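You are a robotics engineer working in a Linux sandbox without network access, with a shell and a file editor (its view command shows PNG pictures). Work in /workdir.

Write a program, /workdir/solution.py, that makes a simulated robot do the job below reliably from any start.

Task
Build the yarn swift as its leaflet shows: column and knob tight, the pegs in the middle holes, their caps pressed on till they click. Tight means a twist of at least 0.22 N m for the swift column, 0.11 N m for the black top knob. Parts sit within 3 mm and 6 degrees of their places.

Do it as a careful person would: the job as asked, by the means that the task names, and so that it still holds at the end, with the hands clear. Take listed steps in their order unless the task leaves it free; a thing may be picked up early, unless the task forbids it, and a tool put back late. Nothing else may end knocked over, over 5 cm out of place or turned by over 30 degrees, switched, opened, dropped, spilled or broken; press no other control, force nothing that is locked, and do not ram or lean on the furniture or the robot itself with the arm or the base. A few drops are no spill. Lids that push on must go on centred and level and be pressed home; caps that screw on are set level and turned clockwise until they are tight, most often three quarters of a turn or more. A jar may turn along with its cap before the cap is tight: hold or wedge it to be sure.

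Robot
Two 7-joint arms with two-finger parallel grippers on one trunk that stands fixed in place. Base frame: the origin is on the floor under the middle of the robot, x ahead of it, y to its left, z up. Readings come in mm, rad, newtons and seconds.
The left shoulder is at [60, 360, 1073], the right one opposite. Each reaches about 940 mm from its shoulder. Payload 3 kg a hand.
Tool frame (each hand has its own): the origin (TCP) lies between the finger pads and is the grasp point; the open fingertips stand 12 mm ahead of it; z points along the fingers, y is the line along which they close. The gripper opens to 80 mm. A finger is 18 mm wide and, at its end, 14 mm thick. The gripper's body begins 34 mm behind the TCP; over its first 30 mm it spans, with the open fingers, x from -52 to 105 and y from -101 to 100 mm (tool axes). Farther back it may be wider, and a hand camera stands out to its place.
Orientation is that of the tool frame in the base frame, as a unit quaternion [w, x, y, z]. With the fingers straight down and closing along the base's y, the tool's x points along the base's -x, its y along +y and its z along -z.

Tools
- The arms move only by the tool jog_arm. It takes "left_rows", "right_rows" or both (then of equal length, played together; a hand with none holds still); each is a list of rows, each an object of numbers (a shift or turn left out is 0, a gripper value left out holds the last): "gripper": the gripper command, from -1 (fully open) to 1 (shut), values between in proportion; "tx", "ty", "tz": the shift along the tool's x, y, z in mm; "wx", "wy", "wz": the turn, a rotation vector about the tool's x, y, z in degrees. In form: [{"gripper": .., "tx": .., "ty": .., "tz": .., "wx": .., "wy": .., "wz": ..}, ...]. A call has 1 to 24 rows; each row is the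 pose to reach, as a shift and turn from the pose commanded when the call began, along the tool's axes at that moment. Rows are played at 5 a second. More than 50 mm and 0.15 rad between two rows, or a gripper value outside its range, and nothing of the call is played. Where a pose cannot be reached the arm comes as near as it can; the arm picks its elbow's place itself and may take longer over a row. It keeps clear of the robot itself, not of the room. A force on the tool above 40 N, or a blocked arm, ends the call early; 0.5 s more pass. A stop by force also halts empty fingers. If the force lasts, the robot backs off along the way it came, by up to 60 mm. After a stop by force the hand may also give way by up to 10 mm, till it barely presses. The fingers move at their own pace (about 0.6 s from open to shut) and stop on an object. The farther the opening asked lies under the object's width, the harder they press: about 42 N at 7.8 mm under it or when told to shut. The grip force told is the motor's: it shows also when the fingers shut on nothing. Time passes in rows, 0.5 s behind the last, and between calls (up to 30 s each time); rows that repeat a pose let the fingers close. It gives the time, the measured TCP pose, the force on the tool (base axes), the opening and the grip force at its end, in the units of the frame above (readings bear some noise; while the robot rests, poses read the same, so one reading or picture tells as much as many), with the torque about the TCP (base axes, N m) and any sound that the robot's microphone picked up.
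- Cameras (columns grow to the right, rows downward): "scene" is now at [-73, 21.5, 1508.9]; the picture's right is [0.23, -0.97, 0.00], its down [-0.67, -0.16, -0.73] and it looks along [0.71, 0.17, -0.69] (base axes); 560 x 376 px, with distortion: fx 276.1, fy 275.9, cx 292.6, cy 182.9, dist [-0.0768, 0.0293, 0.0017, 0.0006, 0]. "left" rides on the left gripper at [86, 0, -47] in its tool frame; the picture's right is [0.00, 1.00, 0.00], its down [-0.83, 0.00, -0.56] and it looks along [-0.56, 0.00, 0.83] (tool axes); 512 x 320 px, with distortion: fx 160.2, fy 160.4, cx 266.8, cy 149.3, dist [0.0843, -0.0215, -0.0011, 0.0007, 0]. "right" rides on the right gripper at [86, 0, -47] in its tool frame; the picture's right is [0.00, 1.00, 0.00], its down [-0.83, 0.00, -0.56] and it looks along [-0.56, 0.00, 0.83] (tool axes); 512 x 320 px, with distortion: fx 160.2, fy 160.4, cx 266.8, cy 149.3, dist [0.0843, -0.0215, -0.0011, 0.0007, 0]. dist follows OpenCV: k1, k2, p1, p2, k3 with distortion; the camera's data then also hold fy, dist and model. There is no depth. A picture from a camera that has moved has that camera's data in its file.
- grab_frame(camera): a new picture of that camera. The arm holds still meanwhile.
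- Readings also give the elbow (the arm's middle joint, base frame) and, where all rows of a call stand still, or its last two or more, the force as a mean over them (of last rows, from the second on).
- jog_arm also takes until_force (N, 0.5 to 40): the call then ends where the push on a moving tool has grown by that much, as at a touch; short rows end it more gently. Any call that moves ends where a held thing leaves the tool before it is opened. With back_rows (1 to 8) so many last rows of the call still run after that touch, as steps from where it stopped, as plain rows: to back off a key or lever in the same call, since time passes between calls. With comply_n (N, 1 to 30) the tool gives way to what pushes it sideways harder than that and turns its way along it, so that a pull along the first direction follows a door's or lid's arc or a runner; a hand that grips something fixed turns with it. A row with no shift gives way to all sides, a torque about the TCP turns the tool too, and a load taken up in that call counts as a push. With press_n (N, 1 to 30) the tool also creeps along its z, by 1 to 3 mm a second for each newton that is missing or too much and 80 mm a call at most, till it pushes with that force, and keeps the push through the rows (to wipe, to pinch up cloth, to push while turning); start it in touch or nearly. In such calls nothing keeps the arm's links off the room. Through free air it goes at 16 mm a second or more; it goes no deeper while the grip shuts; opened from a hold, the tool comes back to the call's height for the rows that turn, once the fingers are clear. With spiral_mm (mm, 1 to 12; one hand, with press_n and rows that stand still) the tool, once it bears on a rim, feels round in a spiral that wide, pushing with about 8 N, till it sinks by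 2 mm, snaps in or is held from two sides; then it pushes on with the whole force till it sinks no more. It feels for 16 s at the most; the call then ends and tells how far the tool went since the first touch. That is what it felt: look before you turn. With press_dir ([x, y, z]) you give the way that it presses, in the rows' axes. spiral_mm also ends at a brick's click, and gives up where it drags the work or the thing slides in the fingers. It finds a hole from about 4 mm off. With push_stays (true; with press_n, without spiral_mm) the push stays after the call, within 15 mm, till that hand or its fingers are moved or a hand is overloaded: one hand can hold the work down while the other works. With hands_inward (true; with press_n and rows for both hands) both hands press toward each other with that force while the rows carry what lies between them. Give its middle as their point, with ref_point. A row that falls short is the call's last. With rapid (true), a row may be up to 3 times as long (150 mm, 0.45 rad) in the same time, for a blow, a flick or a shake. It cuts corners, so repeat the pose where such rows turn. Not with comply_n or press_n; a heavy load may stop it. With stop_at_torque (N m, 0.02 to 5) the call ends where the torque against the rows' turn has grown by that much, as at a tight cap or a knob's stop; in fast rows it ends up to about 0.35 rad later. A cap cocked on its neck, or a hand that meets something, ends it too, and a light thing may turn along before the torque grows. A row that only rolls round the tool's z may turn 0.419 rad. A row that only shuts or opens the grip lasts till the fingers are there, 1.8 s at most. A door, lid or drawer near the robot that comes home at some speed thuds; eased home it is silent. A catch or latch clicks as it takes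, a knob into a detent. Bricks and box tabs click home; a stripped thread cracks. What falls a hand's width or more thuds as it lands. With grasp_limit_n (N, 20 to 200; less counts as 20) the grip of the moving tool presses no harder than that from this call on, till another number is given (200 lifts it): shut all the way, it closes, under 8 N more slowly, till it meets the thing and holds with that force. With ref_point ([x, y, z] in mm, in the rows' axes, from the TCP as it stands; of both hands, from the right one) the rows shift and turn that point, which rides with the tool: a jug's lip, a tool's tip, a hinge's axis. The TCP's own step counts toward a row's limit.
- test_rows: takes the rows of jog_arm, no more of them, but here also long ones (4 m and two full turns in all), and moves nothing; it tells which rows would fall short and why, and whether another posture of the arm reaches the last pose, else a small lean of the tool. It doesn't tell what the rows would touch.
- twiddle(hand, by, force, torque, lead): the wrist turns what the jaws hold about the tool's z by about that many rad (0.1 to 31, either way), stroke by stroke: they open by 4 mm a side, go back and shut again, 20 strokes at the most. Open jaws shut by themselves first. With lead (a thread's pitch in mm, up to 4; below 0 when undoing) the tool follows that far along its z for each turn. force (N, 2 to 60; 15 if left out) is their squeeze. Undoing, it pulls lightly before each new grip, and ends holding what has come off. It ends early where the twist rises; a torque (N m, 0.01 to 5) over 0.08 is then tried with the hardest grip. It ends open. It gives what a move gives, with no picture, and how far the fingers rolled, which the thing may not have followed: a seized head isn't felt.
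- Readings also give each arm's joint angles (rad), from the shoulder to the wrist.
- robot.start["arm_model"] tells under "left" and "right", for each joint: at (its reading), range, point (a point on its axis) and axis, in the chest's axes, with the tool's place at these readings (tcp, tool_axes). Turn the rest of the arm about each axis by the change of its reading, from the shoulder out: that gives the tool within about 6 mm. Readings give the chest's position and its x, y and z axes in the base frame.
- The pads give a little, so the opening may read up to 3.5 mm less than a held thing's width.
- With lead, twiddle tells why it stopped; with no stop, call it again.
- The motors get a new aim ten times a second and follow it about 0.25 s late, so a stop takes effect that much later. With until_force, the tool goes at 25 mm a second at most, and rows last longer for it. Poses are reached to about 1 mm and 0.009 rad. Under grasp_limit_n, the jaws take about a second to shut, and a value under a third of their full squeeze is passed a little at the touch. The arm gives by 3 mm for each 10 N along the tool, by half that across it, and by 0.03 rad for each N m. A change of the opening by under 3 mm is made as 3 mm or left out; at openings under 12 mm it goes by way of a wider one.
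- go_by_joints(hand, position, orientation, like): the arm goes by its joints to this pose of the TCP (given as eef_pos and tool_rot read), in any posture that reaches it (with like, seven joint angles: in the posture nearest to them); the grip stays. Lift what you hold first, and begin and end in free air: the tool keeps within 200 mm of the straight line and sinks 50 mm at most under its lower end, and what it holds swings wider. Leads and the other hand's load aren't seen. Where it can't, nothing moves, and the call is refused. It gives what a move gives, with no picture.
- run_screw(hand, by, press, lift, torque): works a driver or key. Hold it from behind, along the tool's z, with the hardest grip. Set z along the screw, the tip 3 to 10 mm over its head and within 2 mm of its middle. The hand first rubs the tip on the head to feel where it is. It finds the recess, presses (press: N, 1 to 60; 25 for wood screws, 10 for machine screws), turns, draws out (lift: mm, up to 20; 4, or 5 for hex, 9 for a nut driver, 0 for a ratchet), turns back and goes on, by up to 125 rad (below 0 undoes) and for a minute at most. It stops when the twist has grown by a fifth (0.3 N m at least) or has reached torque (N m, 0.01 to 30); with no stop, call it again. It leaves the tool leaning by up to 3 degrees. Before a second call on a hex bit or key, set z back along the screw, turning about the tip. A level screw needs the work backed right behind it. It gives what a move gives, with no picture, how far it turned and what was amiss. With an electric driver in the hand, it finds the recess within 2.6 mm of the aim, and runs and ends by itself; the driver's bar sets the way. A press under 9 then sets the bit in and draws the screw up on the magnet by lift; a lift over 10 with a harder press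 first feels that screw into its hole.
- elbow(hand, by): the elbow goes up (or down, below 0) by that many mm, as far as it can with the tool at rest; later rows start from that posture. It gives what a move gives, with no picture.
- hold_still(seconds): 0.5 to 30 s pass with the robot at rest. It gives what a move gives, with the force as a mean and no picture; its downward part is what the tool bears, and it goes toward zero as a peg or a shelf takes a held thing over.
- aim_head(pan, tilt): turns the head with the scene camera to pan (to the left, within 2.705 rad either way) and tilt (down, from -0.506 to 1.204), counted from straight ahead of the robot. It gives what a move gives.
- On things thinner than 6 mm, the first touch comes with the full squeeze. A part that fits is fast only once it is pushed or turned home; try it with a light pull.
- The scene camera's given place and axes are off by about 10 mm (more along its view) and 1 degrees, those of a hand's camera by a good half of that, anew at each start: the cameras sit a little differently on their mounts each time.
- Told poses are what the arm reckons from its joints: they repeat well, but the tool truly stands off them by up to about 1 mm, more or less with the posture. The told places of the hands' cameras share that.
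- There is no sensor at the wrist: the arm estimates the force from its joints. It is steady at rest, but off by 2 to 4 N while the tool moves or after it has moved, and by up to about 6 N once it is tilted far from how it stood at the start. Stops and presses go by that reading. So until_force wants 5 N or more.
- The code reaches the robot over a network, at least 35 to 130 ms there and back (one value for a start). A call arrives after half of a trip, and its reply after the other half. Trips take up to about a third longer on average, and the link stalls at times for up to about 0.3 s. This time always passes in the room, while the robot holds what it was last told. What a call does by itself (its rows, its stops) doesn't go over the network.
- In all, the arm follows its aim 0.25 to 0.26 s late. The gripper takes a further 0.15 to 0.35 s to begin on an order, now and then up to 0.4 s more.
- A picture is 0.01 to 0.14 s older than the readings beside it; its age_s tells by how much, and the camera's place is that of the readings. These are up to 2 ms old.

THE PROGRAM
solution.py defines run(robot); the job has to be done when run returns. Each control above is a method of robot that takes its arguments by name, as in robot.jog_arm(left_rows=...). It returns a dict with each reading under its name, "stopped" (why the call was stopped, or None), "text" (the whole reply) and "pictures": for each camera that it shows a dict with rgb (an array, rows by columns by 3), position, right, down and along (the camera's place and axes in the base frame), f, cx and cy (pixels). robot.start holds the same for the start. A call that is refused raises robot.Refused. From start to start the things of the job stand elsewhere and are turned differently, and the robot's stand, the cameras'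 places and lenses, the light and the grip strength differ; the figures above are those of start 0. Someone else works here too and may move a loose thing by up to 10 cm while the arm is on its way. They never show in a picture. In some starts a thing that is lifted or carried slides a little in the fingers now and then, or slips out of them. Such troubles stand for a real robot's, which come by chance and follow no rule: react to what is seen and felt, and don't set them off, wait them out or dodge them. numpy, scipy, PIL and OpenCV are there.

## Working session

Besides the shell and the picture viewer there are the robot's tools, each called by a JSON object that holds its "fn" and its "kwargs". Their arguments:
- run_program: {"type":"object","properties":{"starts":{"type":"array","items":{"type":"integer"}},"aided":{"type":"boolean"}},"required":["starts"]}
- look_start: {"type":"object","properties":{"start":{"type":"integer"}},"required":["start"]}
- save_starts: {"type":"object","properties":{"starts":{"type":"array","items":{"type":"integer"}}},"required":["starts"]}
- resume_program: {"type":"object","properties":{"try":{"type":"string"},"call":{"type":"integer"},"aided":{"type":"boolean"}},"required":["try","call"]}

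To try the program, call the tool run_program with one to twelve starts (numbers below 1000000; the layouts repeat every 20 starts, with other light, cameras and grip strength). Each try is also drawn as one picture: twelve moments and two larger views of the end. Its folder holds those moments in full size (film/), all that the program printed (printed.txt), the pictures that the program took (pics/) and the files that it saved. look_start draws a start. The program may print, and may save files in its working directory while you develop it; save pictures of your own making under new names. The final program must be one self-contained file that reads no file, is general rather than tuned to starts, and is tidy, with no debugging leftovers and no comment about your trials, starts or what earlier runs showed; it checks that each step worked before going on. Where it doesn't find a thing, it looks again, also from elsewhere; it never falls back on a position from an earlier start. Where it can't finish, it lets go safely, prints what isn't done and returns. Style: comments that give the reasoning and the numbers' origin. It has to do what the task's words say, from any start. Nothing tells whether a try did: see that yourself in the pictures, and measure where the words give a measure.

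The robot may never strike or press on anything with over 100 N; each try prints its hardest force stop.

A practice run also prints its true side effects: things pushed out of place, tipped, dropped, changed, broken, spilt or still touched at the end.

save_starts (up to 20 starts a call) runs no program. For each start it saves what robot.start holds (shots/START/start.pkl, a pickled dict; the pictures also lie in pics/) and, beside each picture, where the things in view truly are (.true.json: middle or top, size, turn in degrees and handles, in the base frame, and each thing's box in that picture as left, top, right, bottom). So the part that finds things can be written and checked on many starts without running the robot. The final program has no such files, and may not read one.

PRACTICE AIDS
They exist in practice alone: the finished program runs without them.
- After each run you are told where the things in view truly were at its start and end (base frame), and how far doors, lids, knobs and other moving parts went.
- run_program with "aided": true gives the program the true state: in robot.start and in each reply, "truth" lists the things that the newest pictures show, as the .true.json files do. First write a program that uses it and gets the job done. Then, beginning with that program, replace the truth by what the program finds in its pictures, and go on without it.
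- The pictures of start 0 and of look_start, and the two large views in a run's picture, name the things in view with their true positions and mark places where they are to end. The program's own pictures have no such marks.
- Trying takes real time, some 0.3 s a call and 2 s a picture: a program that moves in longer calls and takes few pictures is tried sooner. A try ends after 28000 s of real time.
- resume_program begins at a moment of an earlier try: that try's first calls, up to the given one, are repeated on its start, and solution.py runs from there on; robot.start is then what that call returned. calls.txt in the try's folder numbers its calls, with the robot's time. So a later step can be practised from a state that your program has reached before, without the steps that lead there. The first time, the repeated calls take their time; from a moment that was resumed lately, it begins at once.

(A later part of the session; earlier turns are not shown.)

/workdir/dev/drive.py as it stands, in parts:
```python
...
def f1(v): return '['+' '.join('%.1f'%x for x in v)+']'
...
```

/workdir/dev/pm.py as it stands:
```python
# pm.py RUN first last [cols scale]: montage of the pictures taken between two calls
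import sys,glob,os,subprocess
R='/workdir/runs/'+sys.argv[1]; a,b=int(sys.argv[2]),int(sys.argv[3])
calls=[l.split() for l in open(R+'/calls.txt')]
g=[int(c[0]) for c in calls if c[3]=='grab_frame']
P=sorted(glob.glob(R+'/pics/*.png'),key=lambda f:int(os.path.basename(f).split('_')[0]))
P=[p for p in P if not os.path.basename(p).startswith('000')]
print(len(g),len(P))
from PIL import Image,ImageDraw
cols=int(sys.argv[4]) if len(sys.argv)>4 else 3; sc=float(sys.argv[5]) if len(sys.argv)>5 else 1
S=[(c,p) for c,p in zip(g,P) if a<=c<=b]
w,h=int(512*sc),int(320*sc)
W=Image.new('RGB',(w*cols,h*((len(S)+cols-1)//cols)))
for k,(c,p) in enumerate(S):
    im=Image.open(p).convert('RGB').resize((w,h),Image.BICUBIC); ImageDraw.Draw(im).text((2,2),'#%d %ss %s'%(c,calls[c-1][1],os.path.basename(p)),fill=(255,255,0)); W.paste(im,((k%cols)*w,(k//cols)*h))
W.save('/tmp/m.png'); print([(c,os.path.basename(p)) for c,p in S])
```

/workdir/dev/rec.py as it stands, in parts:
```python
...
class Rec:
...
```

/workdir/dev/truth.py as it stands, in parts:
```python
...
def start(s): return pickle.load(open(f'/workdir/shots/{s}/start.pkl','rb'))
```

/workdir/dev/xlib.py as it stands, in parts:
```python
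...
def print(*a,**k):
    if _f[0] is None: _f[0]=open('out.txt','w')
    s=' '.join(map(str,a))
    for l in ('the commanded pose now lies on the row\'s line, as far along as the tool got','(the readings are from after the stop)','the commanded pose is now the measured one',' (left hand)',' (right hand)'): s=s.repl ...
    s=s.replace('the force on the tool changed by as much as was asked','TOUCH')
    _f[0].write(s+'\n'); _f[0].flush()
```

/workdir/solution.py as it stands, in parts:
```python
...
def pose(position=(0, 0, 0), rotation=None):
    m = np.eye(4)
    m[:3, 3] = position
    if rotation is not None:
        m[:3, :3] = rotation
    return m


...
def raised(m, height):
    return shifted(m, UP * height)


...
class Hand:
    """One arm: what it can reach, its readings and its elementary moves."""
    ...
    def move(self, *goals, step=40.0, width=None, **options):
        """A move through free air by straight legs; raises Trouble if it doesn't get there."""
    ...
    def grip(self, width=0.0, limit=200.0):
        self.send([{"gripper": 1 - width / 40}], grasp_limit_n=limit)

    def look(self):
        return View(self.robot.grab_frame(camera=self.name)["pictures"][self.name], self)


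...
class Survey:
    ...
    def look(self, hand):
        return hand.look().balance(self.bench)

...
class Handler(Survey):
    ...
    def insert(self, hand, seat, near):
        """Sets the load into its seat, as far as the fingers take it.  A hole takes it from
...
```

View /tmp/m.png

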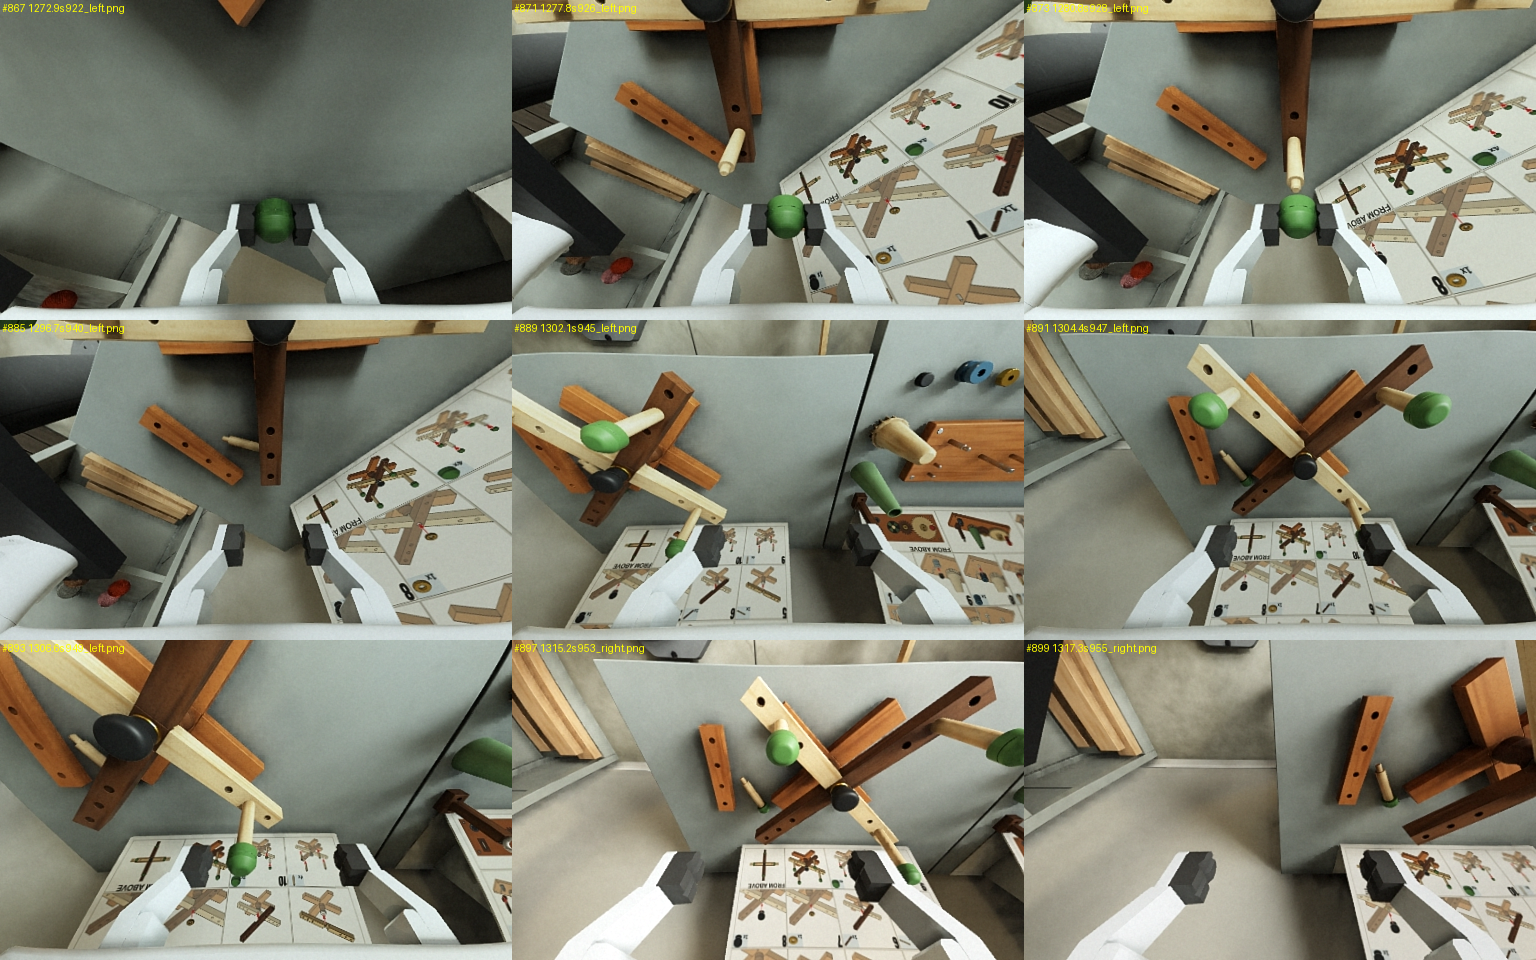

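```bash
cd /workdir; awk '$2>1400 && $2<1900' runs/059_start1009/calls.txt | awk '{printf "%s:%.1f%s ", $1,$2-p,substr($4,1,1); p=$2}' | fold -w 4000; echo; awk '$2>1400{print; exit}' runs/059_start1009/calls.txt; ls runs/059_start1009/film
```

```text
948:1402.9j 949:0.0g 950:2.5j 951:2.7j 952:0.9j 953:1.0j 954:0.9j 955:1.0j 956:0.9j 957:0.9j 958:1.0j 959:2.9j 960:1.2j 961:1.3j 962:0.0g 963:1.7j 964:4.1j 965:4.1j 966:0.1g 967:1.6j 968:0.1g 969:2.2j 970:1.1j 971:0.0g 972:1.4j 973:1.6j 974:1.1e 975:3.3j 976:0.1g 977:2.7j 978:0.0g 979:2.0j 980:2.5j 981:1.0j 982:0.9j 983:1.0j 984:0.9j 985:0.9j 986:1.0j 987:0.9j 988:3.0j 989:1.1j 990:1.4j 991:0.0g 992:1.2j 993:3.1j 994:0.1g 995:1.6j 996:0.0g 997:2.2j 998:1.2j 999:0.0g 1000:1.4j 1001:1.8j 1002:3.1j 1003:0.1g 1004:3.0j 1005:0.0g 1006:3.1j 1007:2.8j 1008:0.9j 1009:1.0j 1010:0.9j 1011:0.9j 1012:1.0j 1013:0.9j 1014:2.8j 1015:1.1j 1016:1.1j 1017:1.4j 1018:0.0g 1019:2.1j 1020:0.9j 1021:2.8j 1022:0.0g 1023:2.2j 1024:0.1g 1025:2.6j 1026:0.0g 1027:1.0j 1028:3.5j 1029:3.4j 1030:0.0g 1031:2.0j 1032:0.1g 1033:1.8j 1034:0.0g 1035:9.1j 1036:1.1e 1037:4.1j 1038:0.1g 1039:1.1j 1040:4.0j 1041:0.0g 1042:1.2j 1043:4.0j 1044:0.0g 1045:1.2j 1046:1.0e 1047:3.9j 1048:0.0g 1049:9.6j 1050:1.1e 1051:4.7j 1052:4.2j 1053:0.0g 1054:1.3j 1055:3.9j 1056:0.1g 1057:1.2j 1058:3.9j 1059:0.1g 1060:3.2j 1061:0.0g 1062:7.4j 1063:1.1e 1064:4.7j 1065:2.5j 1066:0.1g 1067:1.6j 1068:0.1g 1069:2.0j 1070:1.2j 1071:0.0g 1072:1.4j 1073:1.9j 1074:4.7j 1075:1.6j 1076:2.1j 1077:1.6j 1078:1.5j 1079:0.0g 1080:1.2j 1081:2.7j 1082:1.1e 1083:4.3j 1084:0.1g 1085:2.2j 1086:0.0g 1087:2.6j 1088:0.1g 1089:1.0j 1090:3.5j 1091:3.4j 1092:0.0g 1093:2.0j 1094:0.1g 1095:1.8j 1096:0.0g 1097:8.2j 1098:1.4e 1099:2.7j 1100:0.1g 1101:3.1j 1102:0.1g 1103:3.2j 1104:0.0g 1105:1.3e 1106:3.1j 1107:0.1g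 1108:8.9e 1109:4.8j 1110:3.5j 1111:0.0g 1112:3.2j 1113:0.0g 1114:3.2j 1115:0.1g 1116:3.2j 1117:0.0g 1118:7.5j 1119:3.2j 1120:0.0g 1121:1.7j 1122:0.0g 1123:2.1j 1124:1.1j 1125:0.1g 1126:1.3j 1127:1.8j 1128:4.0j 1129:2.1j 1130:1.9j 1131:1.3j 1132:0.0g 1133:1.2j 1134:3.5j 1135:1.1e 1136:4.7j 1137:1.2j 1138:0.0g 1139:2.2j 1140:0.1g 1141:2.6j 1142:0.0g 1143:1.0j 1144:3.7j 1145:3.5j 1146:0.0g 1147:1.2e 1148:1.9j 1149:0.1g 1150:1.7j 1151:0.1g 1152:7.3j 1153:0.0g 1154:3.2j 1155:0.1g 1156:3.2j 1157:0.0g 1158:1.0e 1159:3.2j 1160:0.0g 1161:9.1e 1162:4.7j 1163:3.5j 1164:0.0g 1165:3.2j 1166:0.0g 1167:3.2j 1168:0.1g 1169:3.2j 1170:0.0g 1171:7.4e 1172:4.8j 1173:1.8j 1174:4.6j 1175:0.0g 1176:1.7j 1177:0.1g 1178:2.0j 1179:1.2j 1180:0.0g 1181:1.4j 1182:1.4j 1183:4.8j 1184:1.4j 1185:2.1j 1186:1.1j 1187:1.6j 1188:0.0g 1189:1.0j 1190:2.7j 1191:1.2j 1192:4.7j 1193:1.2j 1194:0.0g 1195:2.2j 1196:0.1g 1197:2.6j 1198:0.0g 1199:1.0j 1200:3.6j 1201:3.5j 1202:0.0g 1203:1.3e 1204:1.9j 1205:0.1g 1206:1.8j 1207:0.0g 1208:7.7j 1209:0.0g 1210:3.2j 1211:0.0g 1212:3.2j 1213:0.1g 1214:1.1e 1215:3.1j 1216:0.0g 1217:9.3j 1218:1.0e 1219:4.8j 
948 1402.9 s jog_arm
00_0s.png
01_124s.png
02_313s.png
03_733s.png
04_1118s.png
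05_1705s.png
06_2594s.png
07_3188s.png
08_3926s.png
09_4824s.png
10_5936s.png
11_7006s.png
```

View /workdir/runs/059_start1009/film.png

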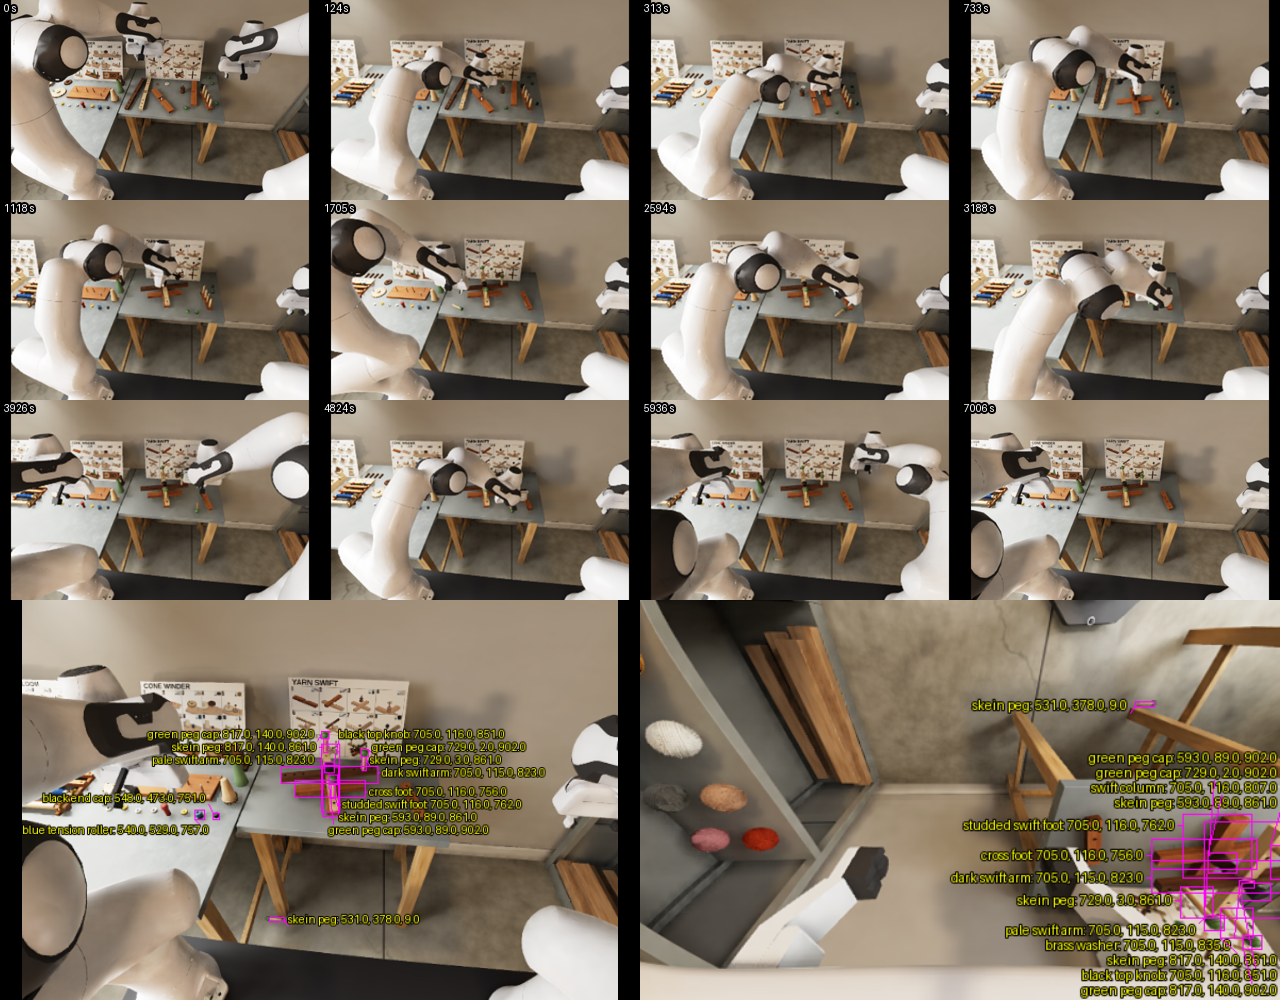

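```bash
cd /workdir; python3 dev/pm.py 059_start1009 999 1026
```

```text
1051 1051
[(999, '1059_left.png'), (1003, '1063_left.png'), (1005, '1065_left.png'), (1018, '1078_left.png'), (1022, '1082_left.png'), (1024, '1084_left.png'), (1026, '1086_left.png')]
```

View /tmp/m.png

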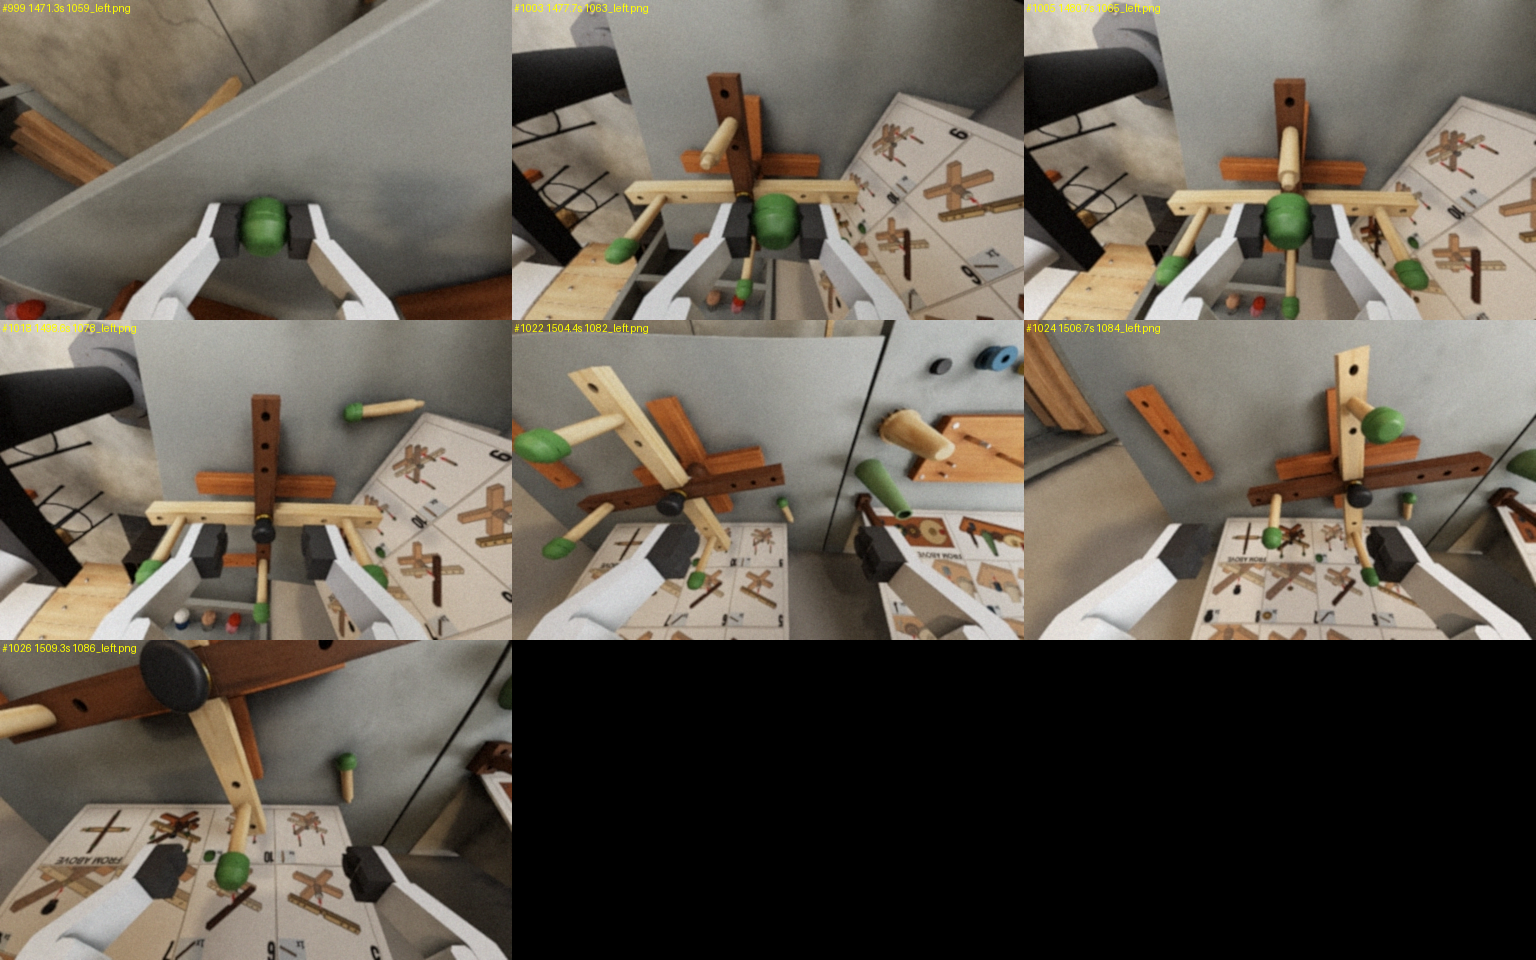

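```bash
cd /workdir; grep -A22 "mount green cap" runs/053_start204/out.txt | cut -c1-150 | head -60
```

```text
#625 t=941 l mount green cap t0 134,54>293,458
   refit green d[0.4 0.7 0.0] 0.59*0.87/40
   refit green d[0.4 0.7 0.0] 0.65*0.89/73
   load green d[0.3 -1.0 0.0] t0/1 in hand [-1.9 0.1 13.8] 0.51*0.84/52
   load green d[0.6 0.5 -0.5] t0/1 in hand [-1.7 0.2 13.7] 0.69*0.66/52
   swift studd d[-0.1 1.0 0.1] y-0.0 0.64*0.74/16 peg d[0.1 -1.0 -0.4] 0.00*0.00/0 peg d[-0.0 -1.0 -0.7] 0.00*0.00/0 
   load green d[1.1 0.4 0.1] t0/1 in hand [-1.7 0.2 13.7] 0.72*0.59/52
   swift studd d[-0.0 1.0 0.1] y0.0 0.68*0.51/25 peg d[0.8 -0.6 0.6] 0.00*0.00/0 peg d[0.2 -1.1 -1.0] 0.00*0.00/0 
   aim error (tool xy) [0.8 0.5] tilts 1 0 seat tilt 0.3
     glide z 159.2 lag 0.5 F[-0.4 -0.4 0.0] op 22.8 
   feel_in True searches 0
     glide z 158.3 lag 0.6 F[-0.5 -0.1 0.1] op 22.8 
     glide z 155.7 lag 0.5 F[0.0 -0.1 1.6] op 22.8 
     glide z 155.0 lag 2.3 F[-0.3 0.0 4.2] op 22.8 
     glide z 154.7 lag 4.5 F[0.2 -0.3 5.9] op 22.8 
     glide z 154.2 lag 6.5 F[0.0 -0.8 9.5] op 22.8 
     glide z 153.7 lag 8.5 F[0.3 -1.0 12.1] op 22.7 
     !#649  ['heard: snap'] z 153 op 22.8
     glide z 152.9 lag 10.2 F[0.7 -1.2 14.0] op 22.8 
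     pressed True [0.7 -1.2 14.0] z 152.9 
     glide z 162.0 lag 0.3 F[-0.8 -0.4 -1.2] op 22.8 
   swift green d[-0.1 1.2 -0.5] 0.71*0.78/67 
#653 t=982 l mount green cap t0 67,49>133,462
   refit green d[0.4 0.3 0.0] 0.61*0.87/39
   refit green d[0.9 0.6 0.0] 0.67*0.91/73
   load green d[0.2 -0.5 0.0] in hand [-1.4 0.2 13.6] 0.54*0.82/54
   load green d[0.9 0.0 0.1] in hand [-1.3 0.3 13.5] 0.66*0.86/54
   swift studd d[0.4 0.7 0.0] y0.1 0.69*0.82/41 peg d[0.9 -0.5 -0.1] 0.65*0.77/14 green d[0.3 0.8 -0.2] 0.38*0.42/2 
   load green d[0.9 0.1 -0.2] t0/1 in hand [-1.3 0.3 13.5] 0.70*0.86/54
   swift studd d[0.3 0.3 -0.1] y0.2 0.73*0.90/90 peg d[0.9 -0.4 -0.3] 0.57*0.91/50 green d[0.7 0.2 -0.4] 0.75*0.83/31 
   aim error (tool xy) [0.6 -0.2] tilts 1 0 seat tilt 0.6
     glide z 158.4 lag -0.1 F[0.2 0.4 0.1] op 23.2 
   feel_in True searches 0
     glide z 157.4 lag -0.1 F[0.1 0.2 0.5] op 23.2 
     glide z 156.5 lag 1.5 F[-0.1 0.4 2.7] op 23.2 
     glide z 155.9 lag 3.4 F[-0.2 1.0 7.7] op 23.2 
     glide z 155.5 lag 5.5 F[-0.5 1.6 11.3] op 23.2 
     !#674  ['heard: snap'] z 154 op 23.1
     glide z 154.3 lag 6.8 F[-0.2 1.2 13.1] op 23.1 
     pressed True [-0.2 1.2 13.1] z 154.3 
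     glide z 161.6 lag 0.1 F[0.5 0.6 -1.0] op 23.1 
   swift green d[0.8 1.4 0.4] 0.78*0.93/68 
#679 t=1021 r mount green cap t0 359,53>128,299
   refit green d[-0.0 -0.7 0.0] 0.63*0.83/37
   refit green d[-0.1 -0.2 0.0] 0.75*0.59/65
   load green d[-0.2 0.3 0.0] in hand [-1.1 0.1 12.4] 0.64*0.19/48
   load green d[0.3 -0.0 -0.4] in hand [-1.1 0.2 12.4] 0.62*0.62/48
   swift studd d[-0.5 0.1 -0.2] y-0.2 0.62*0.59/14 green d[-0.6 -0.3 -0.5] 0.00*0.00/0 green d[0.2 0.1 -0.4] 0.00*0.00/0 
   load green d[-0.0 -0.2 -0.8] in hand [-1.1 0.2 12.4] 0.75*0.58/48
   swift studd d[-0.4 0.4 -0.1] y-0.1 0.69*0.38/24 green d[-0.5 0.7 -0.1] 0.00*0.00/0 green d[-0.3 0.0 -0.1] 0.45*0.26/15 
   aim error (tool xy) [1.3 1.0] tilts 0 0 seat tilt 0.3
     glide z 158.0 lag 0.6 F[0.1 1.7 1.9] op 23.1 
   feel_in True searches 0
     glide z 157.0 lag 0.6 F[1.3 1.4 2.1] op 23.1 
     glide z 154.4 lag 0.5 F[1.2 1.2 3.7] op 23.1 
     glide z 153.2 lag 1.8 F[-0.6 0.7 7.2] op 23.1 
     glide z 152.8 lag 3.9 F[-1.7 0.7 9.5] op 23.1 
     glide z 152.4 lag 6.0 F[-1.4 0.9 13.5] op 23.1 
     !#702  ['heard: snap'] z 151 op 23.2
     glide z 150.7 lag 6.8 F[0.1 2.1 13.8] op 23.2 
```

```bash
cd /workdir; cat dev/rec.py; cat dev/stub_knob.py; cat > dev/stub_x.py <<'E'
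import sys
sys.path.insert(0,'/workdir/dev')
from drive import *
def T(r,h,tag):
    r.grab_frame(camera='scene'); a={ (t['name'],tuple(t['centre'])):t for t in r.truth}
    h.look(); a.update({ (t['name'],tuple(t['centre'])):t for t in r.truth})
    print(tag,'tcp',f1(h.pose[:3,3]),'F',f1(h.force),'op %.1f'%h.opening)
    for t in a.values():
        if any(n in t['name'] for n in ('peg','arm','foot','column')) and (('peg' not in t['name']) or math.dist(t['centre'][:2],h.pose[:2,3])<100): print('    T',t['name'],t['centre'],t['yaw'],'tilt',t['tilt'],t['foot_top_z'])
def run(robot):
    r=Rec(robot); h=Hand(r,'left'); print(robot.start['text'][-900:])
    T(r,h,'start')
    h.grip(46); print(r.last['text'][-200:])
    T(r,h,'opened')
    h.move(raised(h.aim,35),step=15)
    T(r,h,'up')
E
cp dev/stub_x.py solution.py
```

```text
# recording wrapper around the robot (dev only)
import pickle,time,builtins,cv2
class Rec:
    def __init__(s,robot):
        s._r=robot; s.start=robot.start; s.last=robot.start; s.Refused=robot.Refused; s.n=0; s.truth=[]; s.all={}; s.f=open('log.pkl','wb')
    def __getattr__(s,n):
        def f(**k):
            d=getattr(s._r,n)(**k); s.n+=1
            if n=='grab_frame':
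                pickle.dump((s.n,k['camera'],dict(d),{a:b for a,b in s.last.items() if a!='pictures'}),s.f); s.f.flush(); s.truth=d.get('truth') or []
                for i,t in enumerate(s.truth): s.all[t['name']]=t
            else: s.last=d
            return d
        return f
import sys,os,glob,re
sys.path.insert(0,'/workdir/dev')
from drive import *
def run(robot):
    s=os.getcwd().split('start')[-1]; d=[d for d in sorted(glob.glob(f'/workdir/runs/*_start{s}')) if os.path.exists(d+'/state_0.pkl')][-1]
    n=re.search(r'#(\d+) t=\d+ finish black',open(d+'/out.txt').read()).group(1)
    r,B=resume(robot,f'{d}/state_{n}.pkl',())
    r.Y={}
    def yaws(h):
        T={t['name']:t['yaw'] for t in r.truth}; r.Y.update(T); Y=lambda k:r.Y.get(k,0)
        return 'knob-col %.0f col-foot %.0f foot %.0f arm %.0f'%((Y('black top knob')-Y('swift column'))%360,(Y('swift column')-Y('cross foot'))%360,Y('cross foot'),Y('dark swift arm'))
    wrapm(Builder,'refit_swift',after=lambda s,o,*a:print(yaws(s.busy),'%.2f'%s.busy.twist,f1(s.busy.force),'z %.1f gf %.0f'%(s.busy.pose[2,3],r.last[s.busy.name+'_grip_force'])))
    wrapm(Hand,'mean_twist',after=lambda h,o,*a:(h.look(),print(yaws(h),f1(h.force))))
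    B.step()
    B.tighten(B.busy,B.swift.part(KNOB))
    B.tighten(B.busy,B.swift.part(KNOB))
    hand,knob=B.busy,B.swift.part(KNOB)
    B.wind_back(hand,knob,KNOB.grip_height); B.clutch(hand,knob,32,200); hand.glide(raised(hand.aim,-4),2.5)
    for k in range(1):
        t=hand.mean_twist(12*DEG,6); hand.look(); print('hard %.2f'%t,yaws(hand),r.last[hand.name+'_grip_force'])
```

{"fn": "resume_program", "kwargs": {"try": "runs/059_start1011", "call": 882, "aided": true}}

```text
start 1011: the program ran to its end; ended at 1297 s after 8 calls; force stops 0; side effects: none; picture: runs/060_start1011/film.png
truly, at the start (base frame, mm): studded swift foot middle [646.0, 179.0, 762.0], turned -122.0 degrees; cross foot middle [611.0, -28.0, 756.0], turned -47.0 degrees; white bearing ring middle [786.0, 57.0, 748.0], turned -150.0 degrees; brass washer middle [765.0, -2.0, 747.0], turned -57.0 degrees; pale swift arm middle [846.0, 211.0, 755.0], turned -48.0 degrees; dark swift arm middle [911.0, 268.0, 755.0], turned -53.0 degrees; skein peg middle [503.0, -1.0, 791.0], turned -137.0 degrees; skein peg middle [532.0, -31.0, 791.0], turned -137.0 degrees; skein peg middle [561.0, -62.0, 791.0], turned -137.0 degrees; skein peg middle [589.0, -93.0, 791.0], turned -137.0 degrees; swift column middle [725.0, -275.0, 785.0], turned 138.0 degrees; black top knob middle [667.0, -232.0, 757.0], turned -127.0 degrees; green peg cap middle [443.0, -48.0, 754.0], turned 149.0 degrees; green peg cap middle [483.0, -108.0, 754.0], turned -108.0 degrees; green peg cap middle [693.0, 64.0, 754.0], turned -157.0 degrees; green peg cap middle [567.0, -170.0, 754.0], turned -128.0 degrees
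truly, at the end (base frame, mm): studded swift foot middle [664.0, 98.0, 762.0], turned 1.0 degrees; cross foot middle [664.0, 99.0, 756.0], turned -89.0 degrees; brass washer middle [664.0, 99.0, 835.0], turned 48.0 degrees; pale swift arm middle [664.0, 98.0, 823.0], turned -1.0 degrees; dark swift arm middle [664.0, 98.0, 823.0], turned -91.0 degrees; skein peg middle [663.0, -16.0, 861.0], turned 76.0 degrees; skein peg middle [548.0, 97.0, 862.0], turned -39.0 degrees; skein peg middle [664.0, 213.0, 861.0], turned -166.0 degrees; skein peg middle [784.0, 97.0, 861.0], turned -44.0 degrees; swift column middle [664.0, 98.0, 807.0], turned -170.0 degrees; black top knob middle [664.0, 98.0, 851.0], turned 105.0 degrees; green peg cap middle [547.0, 95.0, 903.0], turned -81.0 degrees; green peg cap middle [663.0, 213.0, 902.0], turned -75.0 degrees; green peg cap middle [662.0, -15.0, 902.0], turned -156.0 degrees; green peg cap middle [789.0, 97.0, 902.0], turned -36.0 degrees; peg block middle [546.0, -47.0, 754.0], turned -137.0 degrees
```

```bash
cd /workdir; cat runs/060_start1011/out.txt; ls runs/060_start1011/pics
```

```text
time_s: 1294.3
left_eef_pos: [662.1, -15.1, 909.5]
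left_tool_rot: [-0.002, 0.715, 0.7, 0.003]
left_ft_force: [-0.3, -1.5, -1.5]
left_wrist_torque: [-0.01, -0.02, 0.11]
left_opening: 22.5
left_grip_force: 23.9
left_joint angles: [0.23, 0.714, 0.415, 1.508, -0.33, 0.993, -0.852]
left_elbow: [309.0, 267.0, 1263.0]
right_eef_pos: [359.6, -469.7, 1040.3]
right_tool_rot: [0.0, 0.002, 1.0, -0.001]
right_ft_force: [-0.9, -1.6, 2.1]
right_wrist_torque: [0.27, 0.05, 0.02]
right_opening: 44.4
right_grip_force: 0.1
right_joint angles: [-0.209, -0.716, -0.138, 2.8, -0.106, 1.054, -0.258]
right_elbow: [-85.0, -340.9, 1365.0]
left joints allow a turn about the tool's z of: [2.967, -3.316]
chest position: [-0.0, -0.1, 1073.0]
chest axes: [[1.0, 0.0, 0.0], [0.0, 1.0, 0.0], [0.0, 0.0, 1.0]]
head pan, tilt: [0.068, 0.853]
start tcp [662.1 -15.1 909.5] F [-0.3 -1.5 -1.5] op 22.5
    T studded swift foot [664.0, 98.0, 762.0] 1.0 tilt 0 [745.0, 779.0]
    T cross foot [664.0, 99.0, 756.0] -89.0 tilt 0 [745.0, 767.0]
    T pale swift arm [665.0, 99.0, 823.0] -1.0 tilt 0 [813.0, 833.0]
    T dark swift arm [664.0, 99.0, 823.0] -91.0 tilt 0 [813.0, 833.0]
    T skein peg [662.0, -15.0, 862.0] 105.0 tilt 0 [822.0, 902.0]
    T swift column [664.0, 98.0, 807.0] -170.0 tilt 0 [767.0, 847.0]
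    T green peg cap [662.0, -16.0, 903.0] -127.0 tilt 0 [894.0, 912.0]
5.0]
left joints allow a turn about the tool's z of: [2.967, -3.316]
chest position: [-0.0, -0.1, 1073.0]
chest axes: [[1.0, 0.0, 0.0], [0.0, 1.0, 0.0], [0.0, 0.0, 1.0]]
head pan, tilt: [0.068, 0.853]
opened tcp [662.1 -15.0 909.5] F [-0.3 -1.4 -1.4] op 45.6
    T studded swift foot [664.0, 98.0, 762.0] 1.0 tilt 0 [745.0, 779.0]
    T cross foot [664.0, 99.0, 756.0] -89.0 tilt 0 [745.0, 767.0]
    T pale swift arm [665.0, 99.0, 823.0] -1.0 tilt 0 [812.0, 833.0]
    T dark swift arm [665.0, 99.0, 823.0] -91.0 tilt 1 [812.0, 834.0]
    T skein peg [661.0, -16.0, 861.0] 105.0 tilt 1 [821.0, 902.0]
    T swift column [664.0, 98.0, 807.0] -170.0 tilt 0 [767.0, 847.0]
    T green peg cap [660.0, -16.0, 903.0] -127.0 tilt 1 [893.0, 912.0]
    T pale swift arm [664.0, 99.0, 823.0] -1.0 tilt 0 [812.0, 833.0]
    T dark swift arm [664.0, 98.0, 823.0] -92.0 tilt 0 [813.0, 833.0]
    T skein peg [662.0, -16.0, 861.0] 97.0 tilt 3 [821.0, 901.0]
    T green peg cap [664.0, -15.0, 902.0] -135.0 tilt 3 [892.0, 912.0]
up tcp [661.9 -15.2 944.6] F [-0.2 -0.4 -0.9] op 45.6
    T studded swift foot [664.0, 98.0, 762.0] 1.0 tilt 0 [745.0, 779.0]
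    T cross foot [664.0, 99.0, 756.0] -89.0 tilt 0 [745.0, 767.0]
    T pale swift arm [664.0, 98.0, 823.0] -1.0 tilt 0 [813.0, 833.0]
    T dark swift arm [664.0, 98.0, 823.0] -91.0 tilt 0 [813.0, 833.0]
    T skein peg [662.0, -17.0, 861.0] 75.0 tilt 2 [821.0, 901.0]
    T swift column [664.0, 98.0, 807.0] -170.0 tilt 0 [767.0, 847.0]
    T green peg cap [661.0, -18.0, 902.0] -157.0 tilt 2 [893.0, 912.0]
    T skein peg [662.0, -16.0, 861.0] 75.0 tilt 2 [821.0, 901.0]
    T green peg cap [661.0, -15.0, 902.0] -156.0 tilt 2 [893.0, 912.0]
940_scene.json
940_scene.png
941_left.json
941_left.png
943_scene.json
943_scene.png
944_left.json
944_left.png
946_scene.json
946_scene.png
947_left.json
947_left.png
```

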